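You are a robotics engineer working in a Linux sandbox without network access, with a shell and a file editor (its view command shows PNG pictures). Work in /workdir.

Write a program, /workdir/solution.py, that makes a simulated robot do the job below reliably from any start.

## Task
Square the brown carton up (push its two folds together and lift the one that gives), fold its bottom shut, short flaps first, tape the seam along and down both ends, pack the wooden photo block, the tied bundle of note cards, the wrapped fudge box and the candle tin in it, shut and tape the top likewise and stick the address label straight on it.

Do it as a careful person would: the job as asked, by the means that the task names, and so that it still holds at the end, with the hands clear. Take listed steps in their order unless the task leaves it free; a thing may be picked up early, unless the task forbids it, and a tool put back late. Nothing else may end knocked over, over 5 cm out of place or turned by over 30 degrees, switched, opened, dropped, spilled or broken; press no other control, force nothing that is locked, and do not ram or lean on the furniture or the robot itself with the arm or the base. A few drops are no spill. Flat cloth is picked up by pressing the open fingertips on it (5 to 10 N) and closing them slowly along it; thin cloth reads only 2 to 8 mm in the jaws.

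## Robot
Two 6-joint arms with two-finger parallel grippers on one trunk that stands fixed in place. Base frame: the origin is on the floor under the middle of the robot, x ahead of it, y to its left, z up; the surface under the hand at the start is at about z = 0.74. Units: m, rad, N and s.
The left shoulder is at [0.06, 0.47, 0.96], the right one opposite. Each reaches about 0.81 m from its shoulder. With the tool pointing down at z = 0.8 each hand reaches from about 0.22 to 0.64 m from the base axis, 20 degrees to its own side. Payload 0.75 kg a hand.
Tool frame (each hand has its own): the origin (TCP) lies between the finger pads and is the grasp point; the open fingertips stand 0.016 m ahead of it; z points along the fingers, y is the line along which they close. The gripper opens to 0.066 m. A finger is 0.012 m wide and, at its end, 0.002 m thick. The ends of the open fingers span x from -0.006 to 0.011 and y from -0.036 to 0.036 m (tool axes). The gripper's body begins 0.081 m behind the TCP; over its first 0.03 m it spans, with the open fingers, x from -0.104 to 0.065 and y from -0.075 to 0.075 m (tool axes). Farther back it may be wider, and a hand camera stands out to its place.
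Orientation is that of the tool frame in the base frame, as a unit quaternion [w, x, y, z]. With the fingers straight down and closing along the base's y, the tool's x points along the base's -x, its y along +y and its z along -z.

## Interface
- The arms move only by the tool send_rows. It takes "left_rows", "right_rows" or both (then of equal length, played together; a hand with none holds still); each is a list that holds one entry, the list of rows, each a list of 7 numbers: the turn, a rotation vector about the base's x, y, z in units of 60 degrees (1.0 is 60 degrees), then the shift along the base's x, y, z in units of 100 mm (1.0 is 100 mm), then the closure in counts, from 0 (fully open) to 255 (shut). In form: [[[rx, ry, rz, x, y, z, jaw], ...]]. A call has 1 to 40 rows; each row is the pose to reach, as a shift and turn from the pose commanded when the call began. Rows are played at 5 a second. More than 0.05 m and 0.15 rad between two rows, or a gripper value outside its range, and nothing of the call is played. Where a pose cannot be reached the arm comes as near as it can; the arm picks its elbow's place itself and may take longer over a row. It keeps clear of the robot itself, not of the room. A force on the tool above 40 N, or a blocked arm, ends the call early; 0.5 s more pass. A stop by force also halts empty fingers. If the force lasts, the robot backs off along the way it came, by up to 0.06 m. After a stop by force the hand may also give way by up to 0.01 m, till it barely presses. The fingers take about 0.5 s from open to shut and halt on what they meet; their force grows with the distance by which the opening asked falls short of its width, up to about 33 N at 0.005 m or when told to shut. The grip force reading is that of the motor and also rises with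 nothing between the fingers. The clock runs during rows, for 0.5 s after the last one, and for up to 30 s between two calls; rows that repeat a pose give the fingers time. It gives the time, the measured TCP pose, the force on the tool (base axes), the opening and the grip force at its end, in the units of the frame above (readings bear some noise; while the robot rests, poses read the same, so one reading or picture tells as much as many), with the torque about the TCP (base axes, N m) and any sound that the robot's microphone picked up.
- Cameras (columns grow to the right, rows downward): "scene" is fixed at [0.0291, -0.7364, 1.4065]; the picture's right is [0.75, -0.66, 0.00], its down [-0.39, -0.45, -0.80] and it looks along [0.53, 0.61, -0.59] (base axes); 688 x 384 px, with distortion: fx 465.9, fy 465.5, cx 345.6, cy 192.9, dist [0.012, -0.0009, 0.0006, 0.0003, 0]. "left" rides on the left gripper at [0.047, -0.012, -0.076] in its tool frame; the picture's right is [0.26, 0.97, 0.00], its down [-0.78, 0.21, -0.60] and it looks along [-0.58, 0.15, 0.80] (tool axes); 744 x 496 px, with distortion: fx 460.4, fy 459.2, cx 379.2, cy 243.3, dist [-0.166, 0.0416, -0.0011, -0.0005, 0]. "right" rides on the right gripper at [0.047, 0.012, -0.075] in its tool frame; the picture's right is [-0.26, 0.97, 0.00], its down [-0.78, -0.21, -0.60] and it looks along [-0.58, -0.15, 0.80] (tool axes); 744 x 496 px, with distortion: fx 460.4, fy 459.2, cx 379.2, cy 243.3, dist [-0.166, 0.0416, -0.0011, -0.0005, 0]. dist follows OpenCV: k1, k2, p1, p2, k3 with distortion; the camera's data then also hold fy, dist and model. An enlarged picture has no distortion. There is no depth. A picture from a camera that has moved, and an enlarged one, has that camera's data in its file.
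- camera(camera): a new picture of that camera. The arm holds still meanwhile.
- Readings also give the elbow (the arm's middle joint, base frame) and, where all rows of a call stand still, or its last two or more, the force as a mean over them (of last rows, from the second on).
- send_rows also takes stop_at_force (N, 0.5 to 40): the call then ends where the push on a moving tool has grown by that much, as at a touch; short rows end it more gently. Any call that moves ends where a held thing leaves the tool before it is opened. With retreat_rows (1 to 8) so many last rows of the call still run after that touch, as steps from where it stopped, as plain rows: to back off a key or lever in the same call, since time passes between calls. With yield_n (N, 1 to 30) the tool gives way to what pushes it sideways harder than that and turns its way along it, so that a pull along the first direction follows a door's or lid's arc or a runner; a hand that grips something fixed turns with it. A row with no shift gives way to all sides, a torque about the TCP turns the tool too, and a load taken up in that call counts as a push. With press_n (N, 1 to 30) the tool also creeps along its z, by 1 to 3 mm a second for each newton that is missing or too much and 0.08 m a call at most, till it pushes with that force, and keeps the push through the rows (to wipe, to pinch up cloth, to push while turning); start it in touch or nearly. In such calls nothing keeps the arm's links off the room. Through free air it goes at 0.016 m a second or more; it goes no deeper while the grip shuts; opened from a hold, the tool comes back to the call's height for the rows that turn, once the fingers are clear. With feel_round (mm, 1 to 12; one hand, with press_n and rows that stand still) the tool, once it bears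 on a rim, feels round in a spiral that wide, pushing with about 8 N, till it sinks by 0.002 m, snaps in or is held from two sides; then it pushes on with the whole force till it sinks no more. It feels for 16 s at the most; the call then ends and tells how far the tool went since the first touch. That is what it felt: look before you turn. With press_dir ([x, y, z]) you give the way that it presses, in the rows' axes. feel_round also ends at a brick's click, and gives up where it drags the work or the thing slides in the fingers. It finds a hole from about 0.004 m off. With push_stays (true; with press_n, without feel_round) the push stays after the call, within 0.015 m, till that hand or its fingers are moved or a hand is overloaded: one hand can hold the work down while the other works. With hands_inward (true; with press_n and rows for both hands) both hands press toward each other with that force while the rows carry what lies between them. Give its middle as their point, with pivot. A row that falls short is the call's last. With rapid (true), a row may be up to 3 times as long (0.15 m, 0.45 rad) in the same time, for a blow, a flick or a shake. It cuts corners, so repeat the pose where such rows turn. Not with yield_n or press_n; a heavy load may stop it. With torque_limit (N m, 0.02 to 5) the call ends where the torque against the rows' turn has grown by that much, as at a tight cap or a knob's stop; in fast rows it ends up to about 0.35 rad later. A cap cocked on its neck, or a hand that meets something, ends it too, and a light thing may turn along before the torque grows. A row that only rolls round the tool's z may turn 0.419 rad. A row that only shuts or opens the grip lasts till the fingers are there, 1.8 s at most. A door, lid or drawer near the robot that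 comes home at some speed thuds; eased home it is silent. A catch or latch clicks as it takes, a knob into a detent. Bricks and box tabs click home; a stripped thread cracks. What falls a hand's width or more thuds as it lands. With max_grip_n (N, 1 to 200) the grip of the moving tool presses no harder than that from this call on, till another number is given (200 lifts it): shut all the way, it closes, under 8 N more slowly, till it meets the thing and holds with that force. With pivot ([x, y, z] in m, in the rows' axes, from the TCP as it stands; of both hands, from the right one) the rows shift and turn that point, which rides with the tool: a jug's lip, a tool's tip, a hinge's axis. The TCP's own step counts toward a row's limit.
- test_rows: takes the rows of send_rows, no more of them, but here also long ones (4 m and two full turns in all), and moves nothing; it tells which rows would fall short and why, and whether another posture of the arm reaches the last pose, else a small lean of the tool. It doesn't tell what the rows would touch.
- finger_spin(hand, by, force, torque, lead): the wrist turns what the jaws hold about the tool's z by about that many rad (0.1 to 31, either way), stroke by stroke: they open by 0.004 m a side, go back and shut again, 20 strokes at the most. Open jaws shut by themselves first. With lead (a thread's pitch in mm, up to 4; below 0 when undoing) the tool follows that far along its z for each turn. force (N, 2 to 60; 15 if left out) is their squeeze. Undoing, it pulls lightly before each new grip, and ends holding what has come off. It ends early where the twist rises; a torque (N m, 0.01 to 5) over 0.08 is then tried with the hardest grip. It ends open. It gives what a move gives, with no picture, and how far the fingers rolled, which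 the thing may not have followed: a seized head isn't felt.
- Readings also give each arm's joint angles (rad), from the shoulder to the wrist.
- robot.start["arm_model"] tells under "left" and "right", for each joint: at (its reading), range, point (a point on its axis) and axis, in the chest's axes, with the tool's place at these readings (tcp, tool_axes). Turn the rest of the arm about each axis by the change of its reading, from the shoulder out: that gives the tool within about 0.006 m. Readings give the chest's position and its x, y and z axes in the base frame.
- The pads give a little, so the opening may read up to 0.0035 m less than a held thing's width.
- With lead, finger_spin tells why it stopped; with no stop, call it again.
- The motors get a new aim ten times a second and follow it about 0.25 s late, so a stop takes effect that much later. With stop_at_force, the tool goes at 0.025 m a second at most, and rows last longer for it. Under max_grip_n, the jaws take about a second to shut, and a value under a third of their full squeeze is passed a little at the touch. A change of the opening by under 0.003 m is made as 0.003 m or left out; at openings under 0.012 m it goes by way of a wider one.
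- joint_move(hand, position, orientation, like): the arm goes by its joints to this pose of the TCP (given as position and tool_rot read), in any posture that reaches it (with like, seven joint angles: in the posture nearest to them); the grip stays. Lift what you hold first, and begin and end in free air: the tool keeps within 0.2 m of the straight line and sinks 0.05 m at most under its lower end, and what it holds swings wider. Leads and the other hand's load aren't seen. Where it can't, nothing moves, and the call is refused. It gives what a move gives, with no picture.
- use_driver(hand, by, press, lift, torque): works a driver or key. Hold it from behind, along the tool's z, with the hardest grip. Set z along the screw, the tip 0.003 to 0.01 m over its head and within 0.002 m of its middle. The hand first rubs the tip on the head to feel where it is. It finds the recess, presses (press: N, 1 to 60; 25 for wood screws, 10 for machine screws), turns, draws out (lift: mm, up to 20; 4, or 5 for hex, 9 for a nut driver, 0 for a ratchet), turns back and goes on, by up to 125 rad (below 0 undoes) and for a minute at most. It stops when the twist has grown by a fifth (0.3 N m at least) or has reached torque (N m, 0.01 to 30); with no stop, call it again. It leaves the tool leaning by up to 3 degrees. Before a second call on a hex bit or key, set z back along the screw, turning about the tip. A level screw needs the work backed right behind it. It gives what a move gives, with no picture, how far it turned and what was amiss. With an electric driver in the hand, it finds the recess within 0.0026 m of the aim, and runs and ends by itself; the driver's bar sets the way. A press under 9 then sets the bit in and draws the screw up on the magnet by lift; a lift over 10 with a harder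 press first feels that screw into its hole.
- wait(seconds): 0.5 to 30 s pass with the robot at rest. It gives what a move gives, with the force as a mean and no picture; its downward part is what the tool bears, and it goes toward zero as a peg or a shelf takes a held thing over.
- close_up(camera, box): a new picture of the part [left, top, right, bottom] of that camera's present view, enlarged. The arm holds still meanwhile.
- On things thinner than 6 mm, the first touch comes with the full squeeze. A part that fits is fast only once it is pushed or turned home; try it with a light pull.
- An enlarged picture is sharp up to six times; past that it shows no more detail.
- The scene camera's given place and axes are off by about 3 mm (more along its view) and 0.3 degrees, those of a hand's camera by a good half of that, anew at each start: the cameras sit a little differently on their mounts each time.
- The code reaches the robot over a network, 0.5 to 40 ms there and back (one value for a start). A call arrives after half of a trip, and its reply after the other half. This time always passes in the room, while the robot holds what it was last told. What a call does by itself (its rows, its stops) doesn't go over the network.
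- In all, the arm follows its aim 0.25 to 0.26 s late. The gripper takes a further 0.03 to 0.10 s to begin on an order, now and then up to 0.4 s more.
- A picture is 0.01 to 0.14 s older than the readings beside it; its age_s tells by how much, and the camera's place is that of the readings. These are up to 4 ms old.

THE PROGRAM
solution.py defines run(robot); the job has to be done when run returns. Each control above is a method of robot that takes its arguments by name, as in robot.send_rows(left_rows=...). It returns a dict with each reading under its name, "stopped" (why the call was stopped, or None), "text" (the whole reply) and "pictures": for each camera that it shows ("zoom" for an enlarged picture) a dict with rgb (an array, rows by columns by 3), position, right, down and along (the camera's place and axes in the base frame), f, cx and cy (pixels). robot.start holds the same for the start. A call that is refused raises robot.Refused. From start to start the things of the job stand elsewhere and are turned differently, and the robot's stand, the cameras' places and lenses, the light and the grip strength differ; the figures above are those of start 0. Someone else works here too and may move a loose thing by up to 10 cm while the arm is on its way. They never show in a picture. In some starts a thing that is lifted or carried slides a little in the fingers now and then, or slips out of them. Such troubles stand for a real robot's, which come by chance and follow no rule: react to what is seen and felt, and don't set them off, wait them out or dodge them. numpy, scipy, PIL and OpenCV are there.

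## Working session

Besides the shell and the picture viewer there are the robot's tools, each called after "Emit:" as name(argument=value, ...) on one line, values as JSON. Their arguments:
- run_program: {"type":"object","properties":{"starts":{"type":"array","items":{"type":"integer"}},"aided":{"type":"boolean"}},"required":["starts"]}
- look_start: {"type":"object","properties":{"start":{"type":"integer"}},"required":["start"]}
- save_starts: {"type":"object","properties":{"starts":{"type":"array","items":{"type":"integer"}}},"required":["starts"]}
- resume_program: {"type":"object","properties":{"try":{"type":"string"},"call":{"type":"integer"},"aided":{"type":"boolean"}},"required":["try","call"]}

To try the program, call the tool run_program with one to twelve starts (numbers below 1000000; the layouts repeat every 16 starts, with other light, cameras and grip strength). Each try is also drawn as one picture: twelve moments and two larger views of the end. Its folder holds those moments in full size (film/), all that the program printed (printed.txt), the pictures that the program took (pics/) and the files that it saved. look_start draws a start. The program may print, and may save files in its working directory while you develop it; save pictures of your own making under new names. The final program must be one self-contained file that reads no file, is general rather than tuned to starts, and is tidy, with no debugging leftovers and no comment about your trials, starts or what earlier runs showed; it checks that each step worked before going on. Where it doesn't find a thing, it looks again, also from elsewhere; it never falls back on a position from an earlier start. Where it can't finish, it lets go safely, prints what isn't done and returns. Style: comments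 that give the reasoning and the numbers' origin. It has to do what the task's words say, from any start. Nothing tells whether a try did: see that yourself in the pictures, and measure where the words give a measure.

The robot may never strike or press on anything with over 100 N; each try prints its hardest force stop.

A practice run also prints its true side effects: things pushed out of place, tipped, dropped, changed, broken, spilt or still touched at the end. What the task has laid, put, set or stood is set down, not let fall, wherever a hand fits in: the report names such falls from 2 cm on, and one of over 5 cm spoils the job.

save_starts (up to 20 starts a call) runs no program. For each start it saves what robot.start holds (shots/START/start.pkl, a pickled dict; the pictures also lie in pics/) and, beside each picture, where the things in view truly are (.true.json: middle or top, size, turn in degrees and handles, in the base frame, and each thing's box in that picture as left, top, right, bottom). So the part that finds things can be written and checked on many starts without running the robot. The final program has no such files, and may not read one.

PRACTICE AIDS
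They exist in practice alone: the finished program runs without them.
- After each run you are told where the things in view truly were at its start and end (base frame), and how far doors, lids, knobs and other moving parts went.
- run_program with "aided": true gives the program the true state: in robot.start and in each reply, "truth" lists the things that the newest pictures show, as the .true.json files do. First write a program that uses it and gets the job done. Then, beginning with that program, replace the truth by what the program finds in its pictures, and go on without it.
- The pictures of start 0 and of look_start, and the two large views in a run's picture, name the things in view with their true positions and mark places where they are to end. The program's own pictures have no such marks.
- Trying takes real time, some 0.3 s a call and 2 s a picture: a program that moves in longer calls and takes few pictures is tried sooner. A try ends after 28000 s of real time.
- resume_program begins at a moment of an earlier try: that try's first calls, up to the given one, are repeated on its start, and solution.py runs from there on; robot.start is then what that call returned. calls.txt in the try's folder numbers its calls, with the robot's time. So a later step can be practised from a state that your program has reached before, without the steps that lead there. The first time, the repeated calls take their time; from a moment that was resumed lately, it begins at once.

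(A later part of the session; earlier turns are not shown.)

View /workdir/v/m.png

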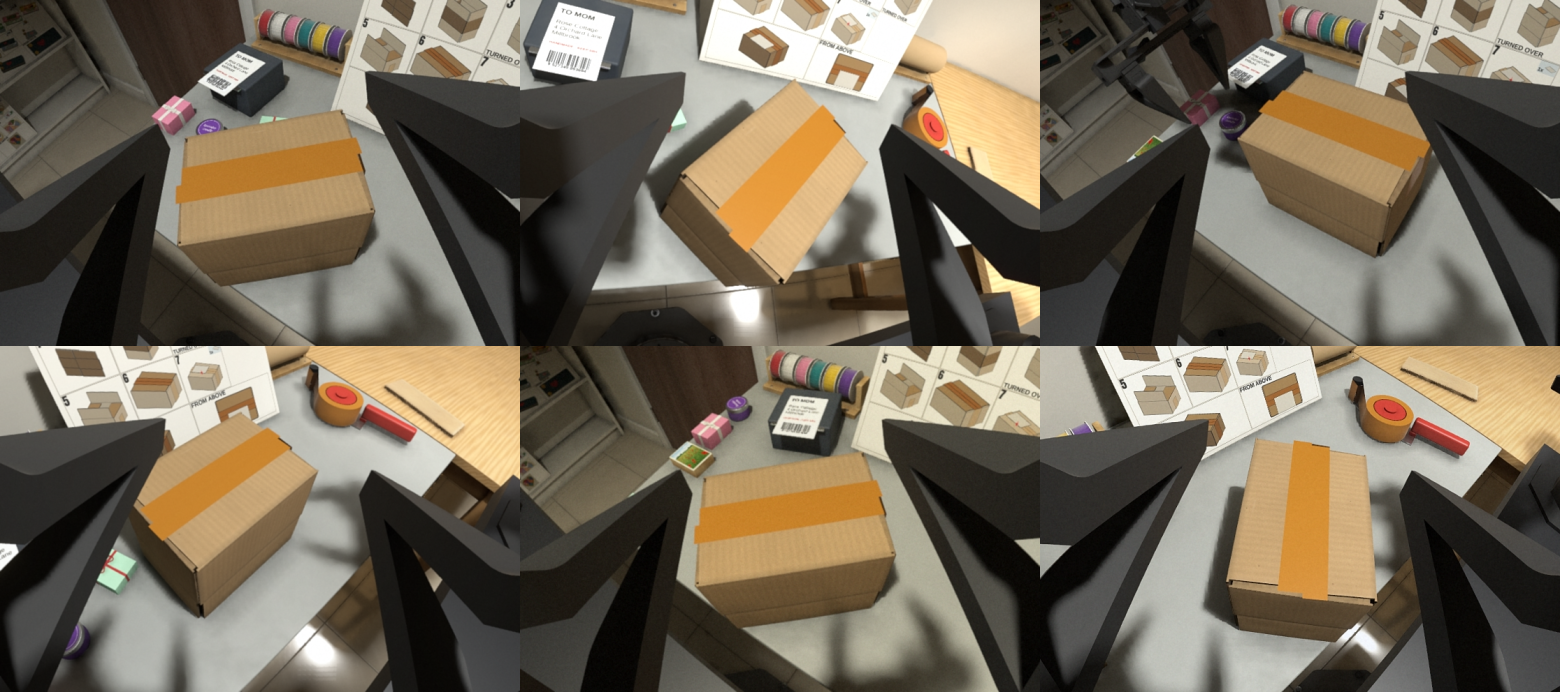

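```bash
cd /workdir && ls && wc -l src/*.py && cat build.sh
```

```text
build.sh
chk.py
dall.sh
db.pkl
des.py
dry.py
dv.py
film.py
fit.py
g.py
gunlib.py
last.sh
layouts.py
lg.py
lib.py
mk.sh
mkdb.py
mont.py
old
orth.py
pics
runs
s1.py
s2.py
s3.py
s4.py
s5.py
s6.py
sfm.py
shots
solution.py
src
start0
stiff.py
t1.py
t2.py
v
vw.py
vz.py
   126 src/a_base.py
    34 src/b_cam.py
    67 src/c_kin.py
   119 src/c_room.py
   256 src/d_arm.py
   188 src/e_calib.py
   165 src/f_sight.py
   207 src/g_things.py
   305 src/h_bench.py
   157 src/i_carry.py
   328 src/j_carton.py
   161 src/k_tape.py
    74 src/l_pack.py
    92 src/m_label.py
    77 src/w_main.py
    98 src/x_dev.py
  2454 total
#!/bin/bash
cd /workdir; cat src/[a-w]_*.py src/x_dev.py $1 > solution.py; python3 -c "compile(open('solution.py').read(),'s','exec')"
```

```bash
cd /workdir && cat src/a_base.py src/d_arm.py
```

```text
import collections
import contextlib
import functools
import itertools
import math

import numpy as np
import cv2
from scipy.linalg import block_diag
from scipy.sparse.csgraph import shortest_path
from scipy.spatial import cKDTree
from scipy.spatial.transform import Rotation

X, Y, Z = np.eye(3)
DEG = math.pi / 180
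SIDES = ("left", "right")
TABLE = 0.74
OPEN, SHUT = 0.066, 0.0  # openings of the jaws


class Failed(Exception):
    """A step did not work out."""


class Moved(Failed):
    """A thing isn't where it was, so the step has to be planned anew."""


class NoRoom(Failed):
    """No plan was found, so trying again is of no use."""


def vec(*a):
    return np.array(a, float)


def unit(v):
    v = np.asarray(v, float)
    return v / (np.linalg.norm(v) + 1e-12)


def rot(axis, angle=None):
    """Rotation matrix from an axis and angle, or from a rotation vector."""
    v = np.asarray(axis, float) if angle is None else unit(axis) * angle
    return cv2.Rodrigues(v.reshape(3, 1).copy())[0]


def rot_x(a):
    c, s = math.cos(a), math.sin(a)
    return np.array([[1, 0, 0], [0, c, -s], [0, s, c]])


def rot_y(a):
    c, s = math.cos(a), math.sin(a)
    return np.array([[c, 0, s], [0, 1, 0], [-s, 0, c]])


def rot_z(a):
    c, s = math.cos(a), math.sin(a)
    return np.array([[c, -s, 0], [s, c, 0], [0, 0, 1]])


def rotvec(R):
    return Rotation.from_matrix(R).as_rotvec()


def pose(p=(0, 0, 0), R=None):
    T = np.eye(4)
    T[:3, 3] = p
    if R is not None:
        T[:3, :3] = R
    return T


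def inv(T):
    return pose(-T[:3, :3].T @ T[:3, 3], T[:3, :3].T)


def apply(T, p):
    return np.asarray(p, float) @ T[:3, :3].T + T[:3, 3]


def shifted(T, d):
    return pose(T[:3, 3] + d, T[:3, :3])


def turned(T, axis, angle, about):
    """The pose T after a turn about a line through the point `about`."""
    R = rot(axis, angle)
    return pose(about + R @ (T[:3, 3] - about), R @ T[:3, :3])


def aim(z, y):
    """Tool axes with the fingers along z, closing as nearly along y as that allows."""
    z = unit(z)
    x = unit(cross(y, z))
    return np.column_stack([x, cross(z, x), z])


def blend(A, B, s):
    R = rot(rotvec(B[:3, :3] @ A[:3, :3].T) * s) @ A[:3, :3]
    return pose(A[:3, 3] + s * (B[:3, 3] - A[:3, 3]), R)


def gap(A, B):
    """Distance and angle between two poses."""
    return np.linalg.norm(B[:3, 3] - A[:3, 3]), np.linalg.norm(rotvec(B[:3, :3] @ A[:3, :3].T))


def line(A, B, step=0.025, turn=0.1):
    """Poses from A (left out) to B in even steps."""
    d, a = gap(A, B)
    n = max(1, math.ceil(d / step), math.ceil(a / turn))
    return [blend(A, B, (i + 1) / n) for i in range(n)]


def wrap(a, period=2 * math.pi):
    return (a + period / 2) % period - period / 2


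def cross(a, b):
    return vec(a[1] * b[2] - a[2] * b[1], a[2] * b[0] - a[0] * b[2], a[0] * b[1] - a[1] * b[0])


def heading(a):
    return vec(math.cos(a), math.sin(a), 0)


# A soft joint comes to rest short of its aim: by its friction (rad, against the way it last moved) and by its
# share of the weight (rad per N m). Both are this arm type's figures, from commanded against read angles.
FRICTION_LAG = vec(4.3, 11.0, 9.3, 3.5, 2.7, 5.5) * 1e-3
WEIGHT_LAG = vec(0.0, 2.0, 2.1, 12.0, 7.7, 0.0) * 1e-3
SOFTNESS = vec(13.5, 4.0, 4.5, 13.0, 6.0, 50.0) * 1e-3  # rad per N m that a joint gives under a push


def at_tip(p, R):
    """The tool pose that puts the fingertips at p."""
    return pose(p - R[:, 2] * TIP, R)


def tip_of(T):
    return T[:3, 3] + T[:3, 2] * TIP


def hand_at(p, toward_x, toward_y, closing):
    """The fingertips at p, pointing down, with the hand leaning toward x and y by these angles (degrees)."""
    return at_tip(vec(*p), aim(-vec(math.tan(toward_x * DEG), math.tan(toward_y * DEG), 1), closing))


def joint_gap(a, b):
    """The length of a move by the joints; the first three carry the hand farther."""
    return np.abs((b - a) * vec(1.6, 1.6, 1.6, 1, 1, 1)).max(-1)


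def joint_line(a, b, step=0.12):
    """Joint angles from a (left out) to b, by default in steps that fit a row each."""
    return np.linspace(a, b, max(1, math.ceil(joint_gap(a, b) / step)) + 1)[1:]


def quaternion(R):
    x, y, z, w = Rotation.from_matrix(R).as_quat()
    return [float(w), float(x), float(y), float(z)]


class Arm:
    """One arm. `read` and `cmd` are in the motors' terms; `pose` and `goal` are true poses in the room."""

    def __init__(self, side, start):
        self.side = side
        self.motors, self.chain = (Chain(start["arm_model"][side], np.array(start["chest position"]), side)
                                   for _ in range(2))  # as the readings have it, and as it truly stands
        self.offset = np.zeros(6)  # true minus read joint angles, found by calibration
        self.way = np.zeros(6)  # -1..1: the way each joint last moved
        self.trim = np.zeros(6)  # what settling has added to the command
        self.carry()
        self.push, self.push_at = np.zeros(3), vec(0, 0, TIP)  # the force that the tool is to exert, and where
        self.jaw = OPEN
        self.astray = True  # the robot's commanded pose is known only roughly; at the start the arm has sagged from it
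        self.take(start)
        self.mount = inv(self.read) @ View(start["pictures"][side]).T
        self.rest()

    def take(self, reply):
        s = self.side
        w, x, y, z = reply[s + "_tool_rot"]
        self.read = pose(reply[s + "_position"], Rotation.from_quat([x, y, z, w]).as_matrix())
        joints = np.delete(np.array(reply[s + "_joint angles"]), 2) * self.chain.sign
        self.flip = joints[4] < 0
        q = self.motors.ik(self.read, self.flip)
        self.q_read = joints if q is None or np.abs(q - joints).max() > 0.02 else q
        self.force = np.array(reply[s + "_contact_force"])
        self.torque = np.array(reply[s + "_ft_torque"])
        self.width = reply[s + "_gripper_width"]

    @property
    def q(self):
        return self.q_read + self.offset

    @property
    def pose(self):
        return self.chain.fk(self.q)

    @property
    def tip(self):
        return tip_of(self.pose)

    @property
    def lag(self):
        """How far the tool is from where it was sent."""
        return self.pose[:3, 3] - self.goal[:3, 3]

    def rest(self):
        """The commanded pose is the measured one, as after a stop."""
        self.cmd, self.goal, self.q_goal = self.read.copy(), self.pose, self.q
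        self.way, self.trim = np.zeros(6), np.zeros(6)

    def ease(self, T, flip=False):
        """How far the joints stay from their limits at this pose (rad); below 0 it is out of reach."""
        q = self.chain.ik(T, flip)
        return -1.0 if q is None else min(self.chain.margin(q - self.offset), abs(q[4]) - 0.15)

    def skin(self, q, width):
        """Points on the hand, on what it holds and round the forearm, which is about 0.07 m thick."""
        elbow, wrist, T, axes = self.chain.links(q)
        forearm = np.linspace(wrist, elbow, 7)[:, None] + 0.038 * np.array([-Z, axes[1], -axes[1]])
        return np.r_[apply(T, np.r_[HAND_SKIN, finger_skin(width), self.held]), forearm.reshape(-1, 3)]

    @property
    def solids(self):
        elbow, wrist, T, _ = self.chain.links(self.q)
        back, half, thick = np.transpose(FINGER)
        fingers = [block(-np.interp(b, back, half), np.interp(b, back, half),
                         *sorted(side * (self.width / 2 + vec(0, np.interp(b, back, thick)))), TIP - b, TIP - b + 0.023)
                   for b in (0.023, 0.046, 0.069, 0.092) for side in (-1, 1)]
        return put(HAND + fingers, T) + [rod(wrist, elbow, 0.04), rod(elbow, self.chain.shoulder, 0.045)]

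    def carry(self, thing=None, grasp=np.eye(4), load=0.0):
        """Note what the hand holds, the tool's pose in that thing's axes, and its mass."""
        self.thing, self.grasp, self.load = thing, grasp, load
        parts = put(thing.parts, inv(grasp)) if thing else []
        self.held = np.concatenate([part.skin(0.03) for part in parts] or [np.zeros((0, 3))])
        self.load_at = self.held.mean(0) if thing else np.zeros(3)

    def command(self, T):
        """The motor angles to ask for so that the tool comes to rest at the true pose T."""
        q = self.chain.ik(T, self.flip)
        if q is None or self.chain.margin(q - self.offset) < -0.1:
            raise Failed(f"the {self.side} arm can't reach {np.round(T[:3, 3], 3)}")
        self.way = np.clip(self.way + (q - self.q_goal) / 0.003, -1, 1)
        self.trim *= np.exp(-np.abs(q - self.q_goal) / 0.1)
        self.goal, self.q_goal = T, q
        sag = WEIGHT_LAG * self.chain.weight_torques(q, self.load, self.load_at)
        give = SOFTNESS * self.chain.push_torques(q, self.push, self.push_at)
        q = q - self.offset - sag + give + FRICTION_LAG * self.way + self.trim
        return np.clip(q, self.chain.low + 0.01, self.chain.high - 0.01)


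class Rig:
    """The robot: both arms, moved by true poses, and the cameras."""

    def __init__(self, robot):
        self.robot = robot
        self.left, self.right = self.arms = [Arm(side, robot.start) for side in SIDES]
        self.heard = ""  # the text of the last reply

    def call(self, name, **args):
        reply = getattr(self.robot, name)(**args)
        self.heard = reply["text"]
        if "left_position" in reply:
            for arm in self.arms:
                arm.take(reply)
        return reply

    def play(self, paths, jaws=None, **options):
        """Move arms along lists of true poses, together; `jaws` gives new openings."""
        count = max(len(p) for p in paths.values())
        jaws = {arm: (jaws or {}).get(arm, arm.jaw) for arm in paths}
        steps = []
        last = {arm: arm.cmd for arm in paths}
        for i in range(count):
            to = {arm: arm.motors.fk(arm.command(p[min(i, len(p) - 1)])) for arm, p in paths.items()}
            # A row may be 0.05 m and 0.15 rad long.
            n = max(len(line(last[arm], to[arm], 0.048, 0.145)) for arm in paths)
            steps += [{arm: blend(last[arm], to[arm], (k + 1) / n) for arm in paths} for k in range(n)]
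            last = to
        for i in range(0, len(steps), 40):
            args = {}
            for arm in paths:
                rows = [np.r_[rotvec(s[arm][:3, :3] @ arm.cmd[:3, :3].T) / (60 * DEG),
                              (s[arm][:3, 3] - arm.cmd[:3, 3]) * 10, round(255 * (1 - jaws[arm] / OPEN))].tolist()
                        for s in steps[i:i + 40]]
                args[arm.side + "_rows"] = [rows]
            reply = self.call("send_rows", **args, **options)
            for arm in paths:
                arm.cmd, arm.jaw = steps[i:i + 40][-1][arm], jaws[arm]
            self.check(reply, paths)

    def check(self, reply, moved):
        if reply["stopped"] and "now the measured one" in reply["text"]:
            for arm in self.arms:
                arm.rest()
        elif reply["stopped"] or "out of reach" in reply["text"]:
            for arm in moved:
                arm.rest()
                arm.astray = True
        else:
            return
        raise Failed(f"a move ended early: {reply['stopped'] or 'out of reach'}")

    def go(self, arm, *poses, step=0.025, turn=0.1, jaw=None, **options):
        """Straight lines through the poses."""
        path = []
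        for T in poses:
            path += line(path[-1] if path else arm.goal, T, step, turn)
        self.play({arm: path}, None if jaw is None else {arm: jaw}, **options)

    def both(self, left, right, step=0.025, turn=0.1, jaws=None, **options):
        goals = dict(zip(self.arms, (left, right)))
        n = max(len(line(arm.goal, T, step, turn)) for arm, T in goals.items())
        self.play({arm: [blend(arm.goal, T, (i + 1) / n) for i in range(n)] for arm, T in goals.items()},
                  jaws, **options)

    def shift(self, arm, d, **options):
        self.go(arm, shifted(arm.goal, d), **options)

    def grip(self, arm, jaw, **options):
        self.play({arm: [arm.goal]}, {arm: jaw}, **options)

    def swing(self, arm, T):
        """Through free air by the joints, which keeps off the wrist's singular line."""
        q = arm.chain.ik(T, arm.flip)
        if q is None:
            raise Failed(f"the {arm.side} arm can't reach {np.round(T[:3, 3], 3)}")
        self.play({arm: [arm.chain.fk(p) for p in joint_line(arm.q_goal, q)]})

    def jump(self, arm, q):
        """A short joint_move. It can bend the wrist the other way, and it sets the commanded pose anew."""
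        before, arm.flip = arm.flip, q[4] < 0
        try:
            asked = arm.command(arm.chain.fk(q))
        finally:
            arm.flip = before
        arm.cmd, arm.astray = arm.motors.fk(asked), False
        like = np.insert(asked * arm.chain.sign, 2, 0).tolist()
        self.check(self.call("joint_move", hand=arm.side, position=arm.cmd[:3, 3].tolist(),
                             orientation=quaternion(arm.cmd[:3, :3]), like=like), [arm])

    def regain(self):
        """Make sure that the commanded poses are known."""
        for arm in self.arms:
            if arm.astray:
                self.jump(arm, arm.q - vec(0, 0.05, 0, 0, 0, 0))

    def settle(self, *arms, within=0.0015, tries=2):
        """In free air: trim the command until the readings say that the tool is at its goal."""
        for _ in range(tries):
            off = [arm for arm in arms if np.linalg.norm(arm.lag) > within]
            if not off:
                return
            for arm in off:
                miss = np.clip(arm.q_goal - arm.q, -0.04, 0.04)
                # A joint that must turn back has to cross its friction band first.
                back = (miss * arm.way < 0) & (np.abs(miss) > 0.002)
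                arm.trim += np.where(miss * arm.way < 0, 0, 0.8 * miss)
                arm.way = np.where(back, 0.8 * np.sign(miss), arm.way)
            self.play({arm: [arm.goal] for arm in off})

    def look(self, source):
        """A picture from an arm's camera or, with None, from the scene camera; a hand's has its true pose."""
        name = source.side if source else "scene"
        return self.placed(View(self.call("camera", camera=name)["pictures"][name]), source)

    def zoom(self, source, box):
        reply = self.call("close_up", camera=source.side if source else "scene", box=[int(b) for b in box])
        return self.placed(View(reply["pictures"]["zoom"]), source)

    def placed(self, view, source):
        view.arm = source
        if source:
            view.q_read, view.width = source.q_read.copy(), source.width
            view.T = source.pose @ source.mount
        return view
```

```bash
cd /workdir && cat src/b_cam.py src/c_kin.py src/c_room.py src/f_sight.py
```

```text
class View:
    """One picture with its camera."""

    def __init__(self, pic):
        self.rgb = np.ascontiguousarray(pic["rgb"])
        self.h, self.w = self.rgb.shape[:2]
        axes = np.column_stack([pic["right"], pic["down"], pic["along"]])
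        u, _, vt = np.linalg.svd(axes)
        self.T = pose(pic["position"], u @ vt)
        self.K = np.array([[pic["f"], 0, pic["cx"]], [0, pic.get("fy", pic["f"]), pic["cy"]], [0, 0, 1.0]])
        self.dist = np.array(pic.get("dist", np.zeros(5)), float)

    def project(self, pts, T=None):
        T = self.T if T is None else T
        c = (np.asarray(pts, float) - T[:3, 3]) @ T[:3, :3]
        depth = np.maximum(c[..., 2], 1e-3)
        x, y = c[..., 0] / depth, c[..., 1] / depth
        r2 = np.minimum(x * x + y * y, 2.0)
        k1, k2, p1, p2, k3 = self.dist
        s = 1 + r2 * (k1 + r2 * (k2 + r2 * k3))
        xd = x * s + 2 * p1 * x * y + p2 * (r2 + 2 * x * x)
        yd = y * s + p1 * (r2 + 2 * y * y) + 2 * p2 * x * y
        return np.stack([self.K[0, 0] * xd + self.K[0, 2], self.K[1, 1] * yd + self.K[1, 2]], -1)

    def rays(self, uv):
        n = cv2.undistortPointsIter(np.asarray(uv, float).reshape(-1, 1, 2), self.K, self.dist, None, None,
                                    (cv2.TERM_CRITERIA_COUNT, 20, 0)).reshape(-1, 2)
        return np.c_[n, np.ones(len(n))] @ self.T[:3, :3].T

    def on_level(self, uv, z):
        d = self.rays(uv)
        return self.T[:3, 3] + d * ((z - self.T[2, 3]) / np.minimum(d[:, 2], -1e-3))[:, None]


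class Chain:
    """Kinematics of one arm. Joint signs are those of the right arm; the left one's rolls are mirrored."""

    def __init__(self, model, chest, side):
        pts = np.array(model["point"], float)
        self.shoulder = pts[1] + chest
        self.sign = vec(1, 1, 1, 1, 1, 1) if side == "right" else vec(-1, 1, 1, -1, 1, -1)
        self.upper = np.linalg.norm(pts[3] - pts[1])
        self.fore = np.linalg.norm(pts[5] - pts[3])
        self.hand = np.linalg.norm(np.array(model["tcp"]) - pts[5])
        self.crank = math.acos((pts[3] - pts[1])[2] / self.upper) - model["at"][1]
        limits = np.delete(np.array(model["range"], float), 2, 0)
        self.low, self.high = limits[:, 0], limits[:, 1]

    def links(self, q):
        """Elbow, wrist, the tool's pose and the six joint axes."""
        R1 = rot_z(q[0])
        elbow = self.shoulder + (R1 @ rot_y(q[1] + self.crank))[:, 2] * self.upper
        R3 = R1 @ rot_y(q[1] + q[2])
        wrist = elbow + R3[:, 2] * self.fore
        R4 = R3 @ rot_z(q[3])
        R6 = R4 @ rot_y(q[4]) @ rot_z(q[5])
        axes = np.array([Z, R1[:, 1], R1[:, 1], R3[:, 2], R4[:, 1], R6[:, 2]])
        return elbow, wrist, pose(wrist + R6[:, 2] * self.hand, R6), axes

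    def fk(self, q):
        return self.links(q)[2]

    def ik(self, T, flip=False):
        """Elbow-up joint angles for a tool pose, or None out of reach. `flip` bends the wrist the other way."""
        d = T[:3, 3] - T[:3, 2] * self.hand - self.shoulder
        q1, r, far = math.atan2(d[1], d[0]), math.hypot(d[0], d[1]), math.sqrt(d @ d)
        c = (far ** 2 - self.upper ** 2 - self.fore ** 2) / (2 * self.upper * self.fore)
        if abs(c) > 1:
            return None
        bend = math.acos(c)
        q2 = math.atan2(r, d[2]) - math.atan2(self.fore * math.sin(bend), self.upper + self.fore * c) - self.crank
        q3 = bend + self.crank
        W = (rot_z(q1) @ rot_y(q2 + q3)).T @ T[:3, :3]
        q4, q5, q6 = math.atan2(W[1, 2], W[0, 2]), math.acos(max(-1, min(1, W[2, 2]))), math.atan2(W[2, 1], -W[2, 0])
        return vec(q1, q2, q3, wrap(q4 + math.pi), -q5, wrap(q6 + math.pi)) if flip else vec(q1, q2, q3, q4, q5, q6)

    def margin(self, q):
        """Smallest distance to a joint limit; a straight elbow and a straight wrist count as limits."""
        if q is None:
            return -1.0
        return min((q - self.low).min(), (self.high - q).min(), q[2] - self.crank - 0.2, abs(q[4]) - 0.15)

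    def weight_torques(self, q, load=0.0, at=(0, 0, 0)):
        """Joint torques from gravity, with rough link masses for an arm of this size and a load in the hand."""
        elbow, wrist, T, axes = self.links(q)
        joints = np.array([self.shoulder, self.shoulder, elbow, wrist, wrist, wrist])
        lumps = [(0.8, 0.3 * self.shoulder + 0.7 * elbow, 2), (1.1, (elbow + wrist) / 2, 3),
                 (1.0, apply(T, (-0.008, 0, -0.125)), 6), (load, apply(T, at), 6)]
        torque = np.zeros(6)
        for mass, p, n in lumps:
            arm = p - joints[:n]
            torque[:n] += 9.81 * mass * (axes[:n, 1] * arm[:, 0] - axes[:n, 0] * arm[:, 1])
        return torque

    def push_torques(self, q, force, at):
        """Joint torques that exert `force` at the point `at` (tool axes)."""
        elbow, wrist, T, axes = self.links(q)
        joints = np.array([self.shoulder, self.shoulder, elbow, wrist, wrist, wrist])
        return (axes * np.cross(apply(T, at) - joints, force)).sum(1)


class Solid:
    """A box with half sizes `half` at the pose T; `round_` rounds its upright edges, up to a cylinder."""

    def __init__(self, T, half, round_=0.0):
        self.T, self.half, self.round = T, np.array(half, float), round_

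    def distance(self, points):
        q = np.abs((points - self.T[:3, 3]) @ self.T[:3, :3]) - self.half
        xy = q[:, :2] + self.round
        flat = np.linalg.norm(np.maximum(xy, 0), axis=1) + np.minimum(xy.max(1), 0) - self.round
        return np.hypot(np.maximum(flat, 0), np.maximum(q[:, 2], 0)) + np.minimum(np.maximum(flat, q[:, 2]), 0)

    def moved(self, T):
        return Solid(T @ self.T, self.half, self.round)

    def grown(self, by):
        return Solid(self.T, np.maximum(self.half + by, 1e-4), self.round and self.round + by)

    def skin(self, step=0.02):
        """Points on the surface."""
        grid = np.stack(np.meshgrid(*[np.linspace(-h, h, math.ceil(2 * h / step) + 1) for h in self.half]), -1)
        p = grid.reshape(-1, 3)
        p = p[(np.abs(p) > self.half - 1e-9).any(1)]
        core = np.clip(p[:, :2], self.round - self.half[:2], self.half[:2] - self.round)
        out = p[:, :2] - core
        p[:, :2] = core + out * np.minimum(1, self.round / (np.linalg.norm(out, axis=1, keepdims=True) + 1e-9))
        return apply(self.T, p)

    def hides(self, eye, points):
        """Which of the points lie behind this solid, seen from `eye`."""
        a, d = apply(inv(self.T), eye), (points - eye) @ self.T[:3, :3] + 1e-12
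        t = np.sort([(-self.half - a) / d, (self.half - a) / d], axis=0)
        near, far = t[0].max(1), np.minimum(t[1].min(1), 1)
        hit = (near < far) & (far > 0)
        if self.round:
            hit &= self.distance(eye + (points - eye) * ((near + far) / 2)[:, None]) < 0
        return hit

    def edges(self, eye, step):
        """The edges that face `eye`, cut into pieces: both ends of each piece, in own axes."""
        e, h = apply(inv(self.T), eye), self.half
        lines = []
        if self.round:
            a = np.linspace(0, 2 * math.pi, max(12, round(2 * math.pi * h[0] / step)) + 1)
            rim = np.c_[np.cos(a), np.sin(a), 0 * a] * h[0]
            for s in (-1, 1):
                ends = rim + Z * s * h[2]
                lines += [(p, q) for p, q in zip(ends, ends[1:]) if s * e[2] > h[2] or (e - p)[:2] @ p[:2] > 0]
                side = h[0] * heading(math.atan2(e[1], e[0]) + s * math.acos(min(1, h[0] / math.hypot(e[0], e[1]))))
                lines.append((side - Z * h[2], side + Z * h[2]))
        else:
            for k, s, t in itertools.product(range(3), (-1, 1), (-1, 1)):
                i, j = (k + 1) % 3, (k + 2) % 3
                if h[k] > 0.004 and (s * e[i] > h[i] or t * e[j] > h[j]):
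                    lines.append(np.roll([(-1, s, t), (1, s, t)], k, axis=1) * h)
        cuts = [np.linspace(p, q, max(1, round(np.linalg.norm(q - p) / step)) + 1) for p, q in lines]
        return np.concatenate([np.stack([c[:-1], c[1:]], 1) for c in cuts] or [np.zeros((0, 2, 3))])


def block(x0, x1, y0, y1, z0, z1):
    return Solid(pose(vec(x0 + x1, y0 + y1, z0 + z1) / 2), vec(x1 - x0, y1 - y0, z1 - z0) / 2)


def drum(x, y, radius, z0, z1):
    return Solid(pose(vec(x, y, (z0 + z1) / 2)), (radius, radius, (z1 - z0) / 2), radius)


def rod(a, b, half):
    return Solid(pose((a + b) / 2, aim(b - a, Y + 0.1 * X)), (half, half, np.linalg.norm(b - a) / 2 + half / 2))


def put(parts, T):
    return [part.moved(T) for part in parts]


def on_table(x, y, yaw, z=0.0):
    return pose((x, y, TABLE + z), rot_z(yaw))


def place_of(T):
    return vec(T[0, 3], T[1, 3], math.atan2(T[1, 0], T[0, 0]))


def spread_out(p, places):
    """A thing's points p as they lie at each of many places (x, y, yaw)."""
    c, s = np.cos(places[:, 2:]), np.sin(places[:, 2:])
    return np.stack(np.broadcast_arrays(places[:, :1] + c * p[:, 0] - s * p[:, 1],
                                        places[:, 1:2] + s * p[:, 0] + c * p[:, 1], TABLE + p[:, 2]), -1)


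TIP = 0.016  # the fingertips stand this far ahead of the TCP
# A finger in sections: distance behind its tip, half width along the tool's x, thickness along y.
FINGER = [(0.0, 0.006, 0.002), (0.068, 0.028, 0.028), (0.09, 0.02, 0.03)]
# The rest of the hand in tool axes, from the data sheet's bounds: finger rail, hand camera, bracket, motors.
HAND = [block(-0.02, 0.02, -0.075, 0.075, -0.102, -0.076), block(0.028, 0.065, -0.026, 0.026, -0.097, -0.064),
        block(-0.104, -0.062, -0.022, 0.022, -0.14, -0.095), block(-0.07, 0.0, -0.022, 0.022, -0.16, -0.125),
        block(-0.028, 0.028, -0.032, 0.032, -0.22, -0.1)]
HAND_SKIN = np.concatenate([part.skin(0.025) for part in HAND])


@functools.lru_cache(maxsize=64)
def finger_skin(width, beyond=0.0):
    """Points on both fingers in tool axes, from `beyond` behind the tips on."""
    back, half, thick = np.transpose(FINGER)
    return np.array([(s * np.interp(b, back, half), side * (width / 2 + t * np.interp(b, back, thick)), TIP - b)
                     for b in (0.0, 0.01, 0.02, 0.035, 0.05, 0.068, 0.09) if b >= beyond
                     for s in (-1, 0, 1) for t in (0, 1) for side in (-1, 1)])


def clearance(points, solids, enough=0.05):
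    """How near the points come to the solids; any distance over `enough` counts as that."""
    low, high = points.min(0, initial=math.inf), points.max(0, initial=-math.inf)
    for solid in solids:
        size = np.abs(solid.T[:3, :3]) @ solid.half
        if np.maximum(low - solid.T[:3, 3] - size, solid.T[:3, 3] - size - high).max() < max(enough, 0):
            enough = min(enough, solid.distance(points).min())
    return enough


# Colours as steps from the table's grey in the plane (log R/G, log B/G), where light and shadow look alike:
# the step's direction and spread in degrees, and the lengths at which it begins to count, counts fully, is too long.
PAINTS = {"card": (-57, 14, 0.10, 0.22, 0.8), "mint": (-147, 28, 0.03, 0.10, 0.5), "pink": (15, 25, 0.06, 0.16, 0.7),
          "purple": (62, 20, 0.08, 0.30, 1.6), "photo": (-96, 16, 0.08, 0.30, 2.0), "red": (-4, 16, 0.25, 0.60, 2.5),
          "orange": (-66, 16, 0.55, 0.85, 2.5), "slate": (120, 30, 0.015, 0.05, 0.25)}


def sample(image, uv, fill=0.0):
    """The image's values at the pixels uv."""
    flat = np.clip(uv, -9, 9999).astype(np.float32).reshape(-1, 2)
    rows = np.resize(flat, (len(flat) // 500 + 1, 500, 2))  # remap takes no side over 32767
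    out = cv2.remap(image, rows, None, cv2.INTER_LINEAR, borderValue=(fill,) * 3)
    return out.reshape((-1,) + image.shape[2:])[:len(flat)].reshape(uv.shape[:-1] + image.shape[2:])


class Picture:
    """A view made ready for searching. `grey` is the table's colour in that camera, `hidden_by` what is in the way."""

    def __init__(self, view, grey=(0, 0), hidden_by=()):
        self.view, self.eye, self.hidden_by = view, view.T[:3, 3], list(hidden_by)
        self.image = cv2.GaussianBlur(view.rgb.astype(np.float32), (0, 0), 0.8)
        free = ~finger_mask(view, 8) if view.arm else np.ones((view.h, view.w), bool)
        self.free = cv2.erode(free.astype(np.float32), np.ones((5, 5)), borderValue=0)
        log = np.log(cv2.GaussianBlur(self.image, (0, 0), 1.0) + 4)
        self.light = log[..., 1] - np.median(log[..., 1][free])
        self.chroma = log[..., ::2] - log[..., 1:2] - np.float32(grey)
        self.paints = {}

    def paint(self, name):
        """How much each pixel looks like that paint, 0 to 1."""
        if name not in self.paints:
            length = np.linalg.norm(self.chroma, axis=2)
            if name == "light":
                like = np.clip((self.light + 1.4) / 1.7, 0, 1)
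            elif name == "edge":
                layers = np.dstack([self.light, 1.5 * self.chroma])
                slope = np.linalg.norm(np.dstack(np.gradient(layers, axis=(0, 1))), axis=2)
                like = cv2.GaussianBlur(np.clip(slope / 0.05 - 0.4, 0, 1), (0, 0), 1.5)
            else:
                way, spread, some, full, most = PAINTS[name]
                off = wrap(np.arctan2(self.chroma[..., 1], self.chroma[..., 0]) / DEG - way, 360) / spread
                like = np.exp(-off ** 4 / 2) * np.interp(length, (some, full, most, most * 1.2), (0, 1, 1, 0))
            self.paints[name] = like.astype(np.float32)
        return self.paints[name]

    def pixels(self, points):
        """Where the points show, and whether they do."""
        uv = self.view.project(points)
        seen = (sample(self.free, uv) > 0.99) & ((points - self.eye) @ self.view.T[:3, 2] > 0.03)
        for solid in self.hidden_by:
            seen &= ~solid.hides(self.eye, points.reshape(-1, 3)).reshape(seen.shape)
        return uv, seen

    def contrast(self, ends, reach):
        """For pieces of line in the picture: their normals, and the edge strength at offsets along these."""
        along = ends[:, 1] - ends[:, 0]
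        normal = np.c_[-along[:, 1], along[:, 0]] / (np.linalg.norm(along, axis=1, keepdims=True) + 1e-9)
        offsets = np.arange(-reach - 1, reach + 1.01, 0.5)
        points = ends[:, :1] + along[:, None] * np.linspace(0.1, 0.9, 7)[:, None]
        uv = points[:, :, None] + normal[:, None, None] * offsets[:, None]
        # Averaging along the piece wipes out grain and print. Steps count relative to the brightness, so that
        # they are the same in a shadow; a step in colour counts more, as no shadow makes one.
        rgb = sample(self.image, uv).mean(1)
        step = (rgb[:, 4:] - rgb[:, :-4]) / (rgb[:, 4:] + rgb[:, :-4] + 24) * 2
        grey = step.mean(2)
        strength = np.sqrt(grey ** 2 + 4 * ((step - grey[..., None]) ** 2).sum(2))
        return normal, offsets[2:-2], strength * (sample(self.free, uv[:, 3, 2:-2]) > 0.99)


def table_grey(views):
    """The table's colour in these views of one camera: the commonest nearly grey colour at its level."""
    spots = np.stack(np.meshgrid(np.arange(0.3, 0.6, 0.004), np.arange(-0.6, 0.15, 0.004), [TABLE]), -1).reshape(-1, 3)
    colours = []
    for view in views:
        picture = Picture(view)
        uv, seen = picture.pixels(spots)
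        colours.append(sample(picture.chroma, uv[seen])[sample(picture.light, uv[seen]) > -0.3])
    counts, r, b = np.histogram2d(*np.concatenate(colours).T, bins=(60, 40), range=((-0.3, 0.3), (-0.22, 0.18)))
    i, j = np.unravel_index(cv2.GaussianBlur(counts, (0, 0), 1.5).argmax(), counts.shape)
    return vec(r[i], b[j]) + 0.005


def colour_match(pictures, spots, places):
    """For each place (x, y, yaw): how well the spots, a list of (paint, weight, points), look as they should."""
    score = np.zeros(len(places))
    for paint, weight, p in spots:
        points = spread_out(p, places)
        like, count = np.zeros(points.shape[:2]), np.zeros(points.shape[:2])
        for picture in pictures:
            uv, seen = picture.pixels(points)
            like += sample(picture.paint(paint), uv) * seen
            count += seen
        score += weight * like.sum(1) / (count.sum(1) + 0.15 * len(p))  # a place that is barely seen scores little
    return score


def search(pictures, spots, low, high, step):
    """The place between `low` and `high` with the best colour match, on finer and finer grids."""
    low, high, step = vec(*low), vec(*high), vec(*step)
    for _ in range(3):
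        axes = [np.linspace(a, b, math.ceil((b - a) / d - 1e-6) + 1) for a, b, d in zip(low, high, step)]
        places = np.stack(np.meshgrid(*axes), -1).reshape(-1, 3)
        score = np.concatenate([colour_match(pictures, spots, places[i:i + 3000]) for i in range(0, len(places), 3000)])
        best = places[score.argmax()]
        low, high, step = best - step * (high > low), best + step * (high > low), step / 2.5
    return best


def edge_misses(picture, variants, width, only=None, step=0.012):
    """Compare the edges of variants[0], a list of solids, with the picture, out to about `width` (m) beside them.

    Gives for each piece of edge in sight: how far off the picture shows it (pixels), how clearly (0 to 1), the
    width in pixels, and how far it moves in each of the other variants.
    """
    parts = variants[0]
    own = [part.edges(picture.eye, step)[:None if only is None or k in only else 0] / part.half
           for k, part in enumerate(parts)]
    index = np.repeat(np.arange(len(parts)), [len(e) for e in own])
    ends = np.array([np.concatenate([apply(q.T, e * q.half) for q, e in zip(v, own)]) for v in variants])
    uv, seen = picture.pixels(ends[0])
    middle = ends[0].mean(1)
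    keep = seen.all(1) & (np.linalg.norm(uv[:, 1] - uv[:, 0], axis=1) > 3)
    for k, part in enumerate(parts):
        keep &= (index == k) | ~part.grown(-0.0005).hides(picture.eye, middle)
    if not keep.any():
        return np.zeros(0), np.zeros(0), np.zeros(0), np.zeros((0, len(variants) - 1))
    sigma = np.maximum(width * picture.view.K[0, 0] / np.linalg.norm(middle[keep] - picture.eye, axis=1), 1.2)
    normal, offsets, strength = picture.contrast(uv[keep], math.ceil(min(2.5 * sigma.max(), 60)))
    peak = (strength >= np.roll(strength, 1, 1)) & (strength >= np.roll(strength, -1, 1))
    peak[:, [0, -1]] = False
    merit = peak * strength ** 2 / (strength ** 2 + 0.12 ** 2) * np.exp(-(offsets / sigma[:, None]) ** 2 / 2)
    rows, at = np.arange(len(merit)), np.clip(merit.argmax(1), 1, len(offsets) - 2)
    a, b, c = (strength[rows, at + k] for k in (-1, 0, 1))
    miss = offsets[at] + np.clip(0.25 * (c - a) / np.maximum(2 * b - a - c, 1e-6), -0.25, 0.25)
    moved = picture.view.project(ends[:, keep].mean(2))
    return miss, merit[rows, at], sigma, ((moved[1:] - moved[0]) * normal).sum(2).T


def edge_support(pictures, parts, width=0.0012, only=None):
    """The share of the parts' edges in sight that the pictures show; little if few are in sight."""
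    merit = np.concatenate([edge_misses(picture, [parts], width, only)[1] for picture in pictures])
    return np.minimum(merit / 0.4, 1).sum() / (len(merit) + 3)


class Fit:
    """Fits the edges of model(p), a list of solids, to pictures, starting at a guess for p with this spread.

    The band in which edges are looked for shrinks from `reach` to about a pixel.
    """

    def __init__(self, pictures, model, guess, spread, reach=0.006):
        guess, spread = np.array(guess, float), np.array(spread, float)
        self.p = guess.copy()
        for width in np.r_[np.geomspace(reach, 0.0012, 7), 0.0012]:
            variants = [model(self.p)] + [model(self.p + 1e-4 * e) for e in np.eye(len(guess))]
            H, g = np.diag(spread ** -2), (guess - self.p) / spread ** 2
            for picture in pictures:
                miss, merit, sigma, J = edge_misses(picture, variants, width)
                weighted = J.T * merit / sigma ** 2 / 1e-4
                H, g = H + weighted @ J / 1e-4, g + weighted @ miss
            self.p = self.p + np.linalg.solve(H, g)
        self.doubt = np.sqrt(np.diag(np.linalg.inv(H)))
        self.support = edge_support(pictures, model(self.p))
```

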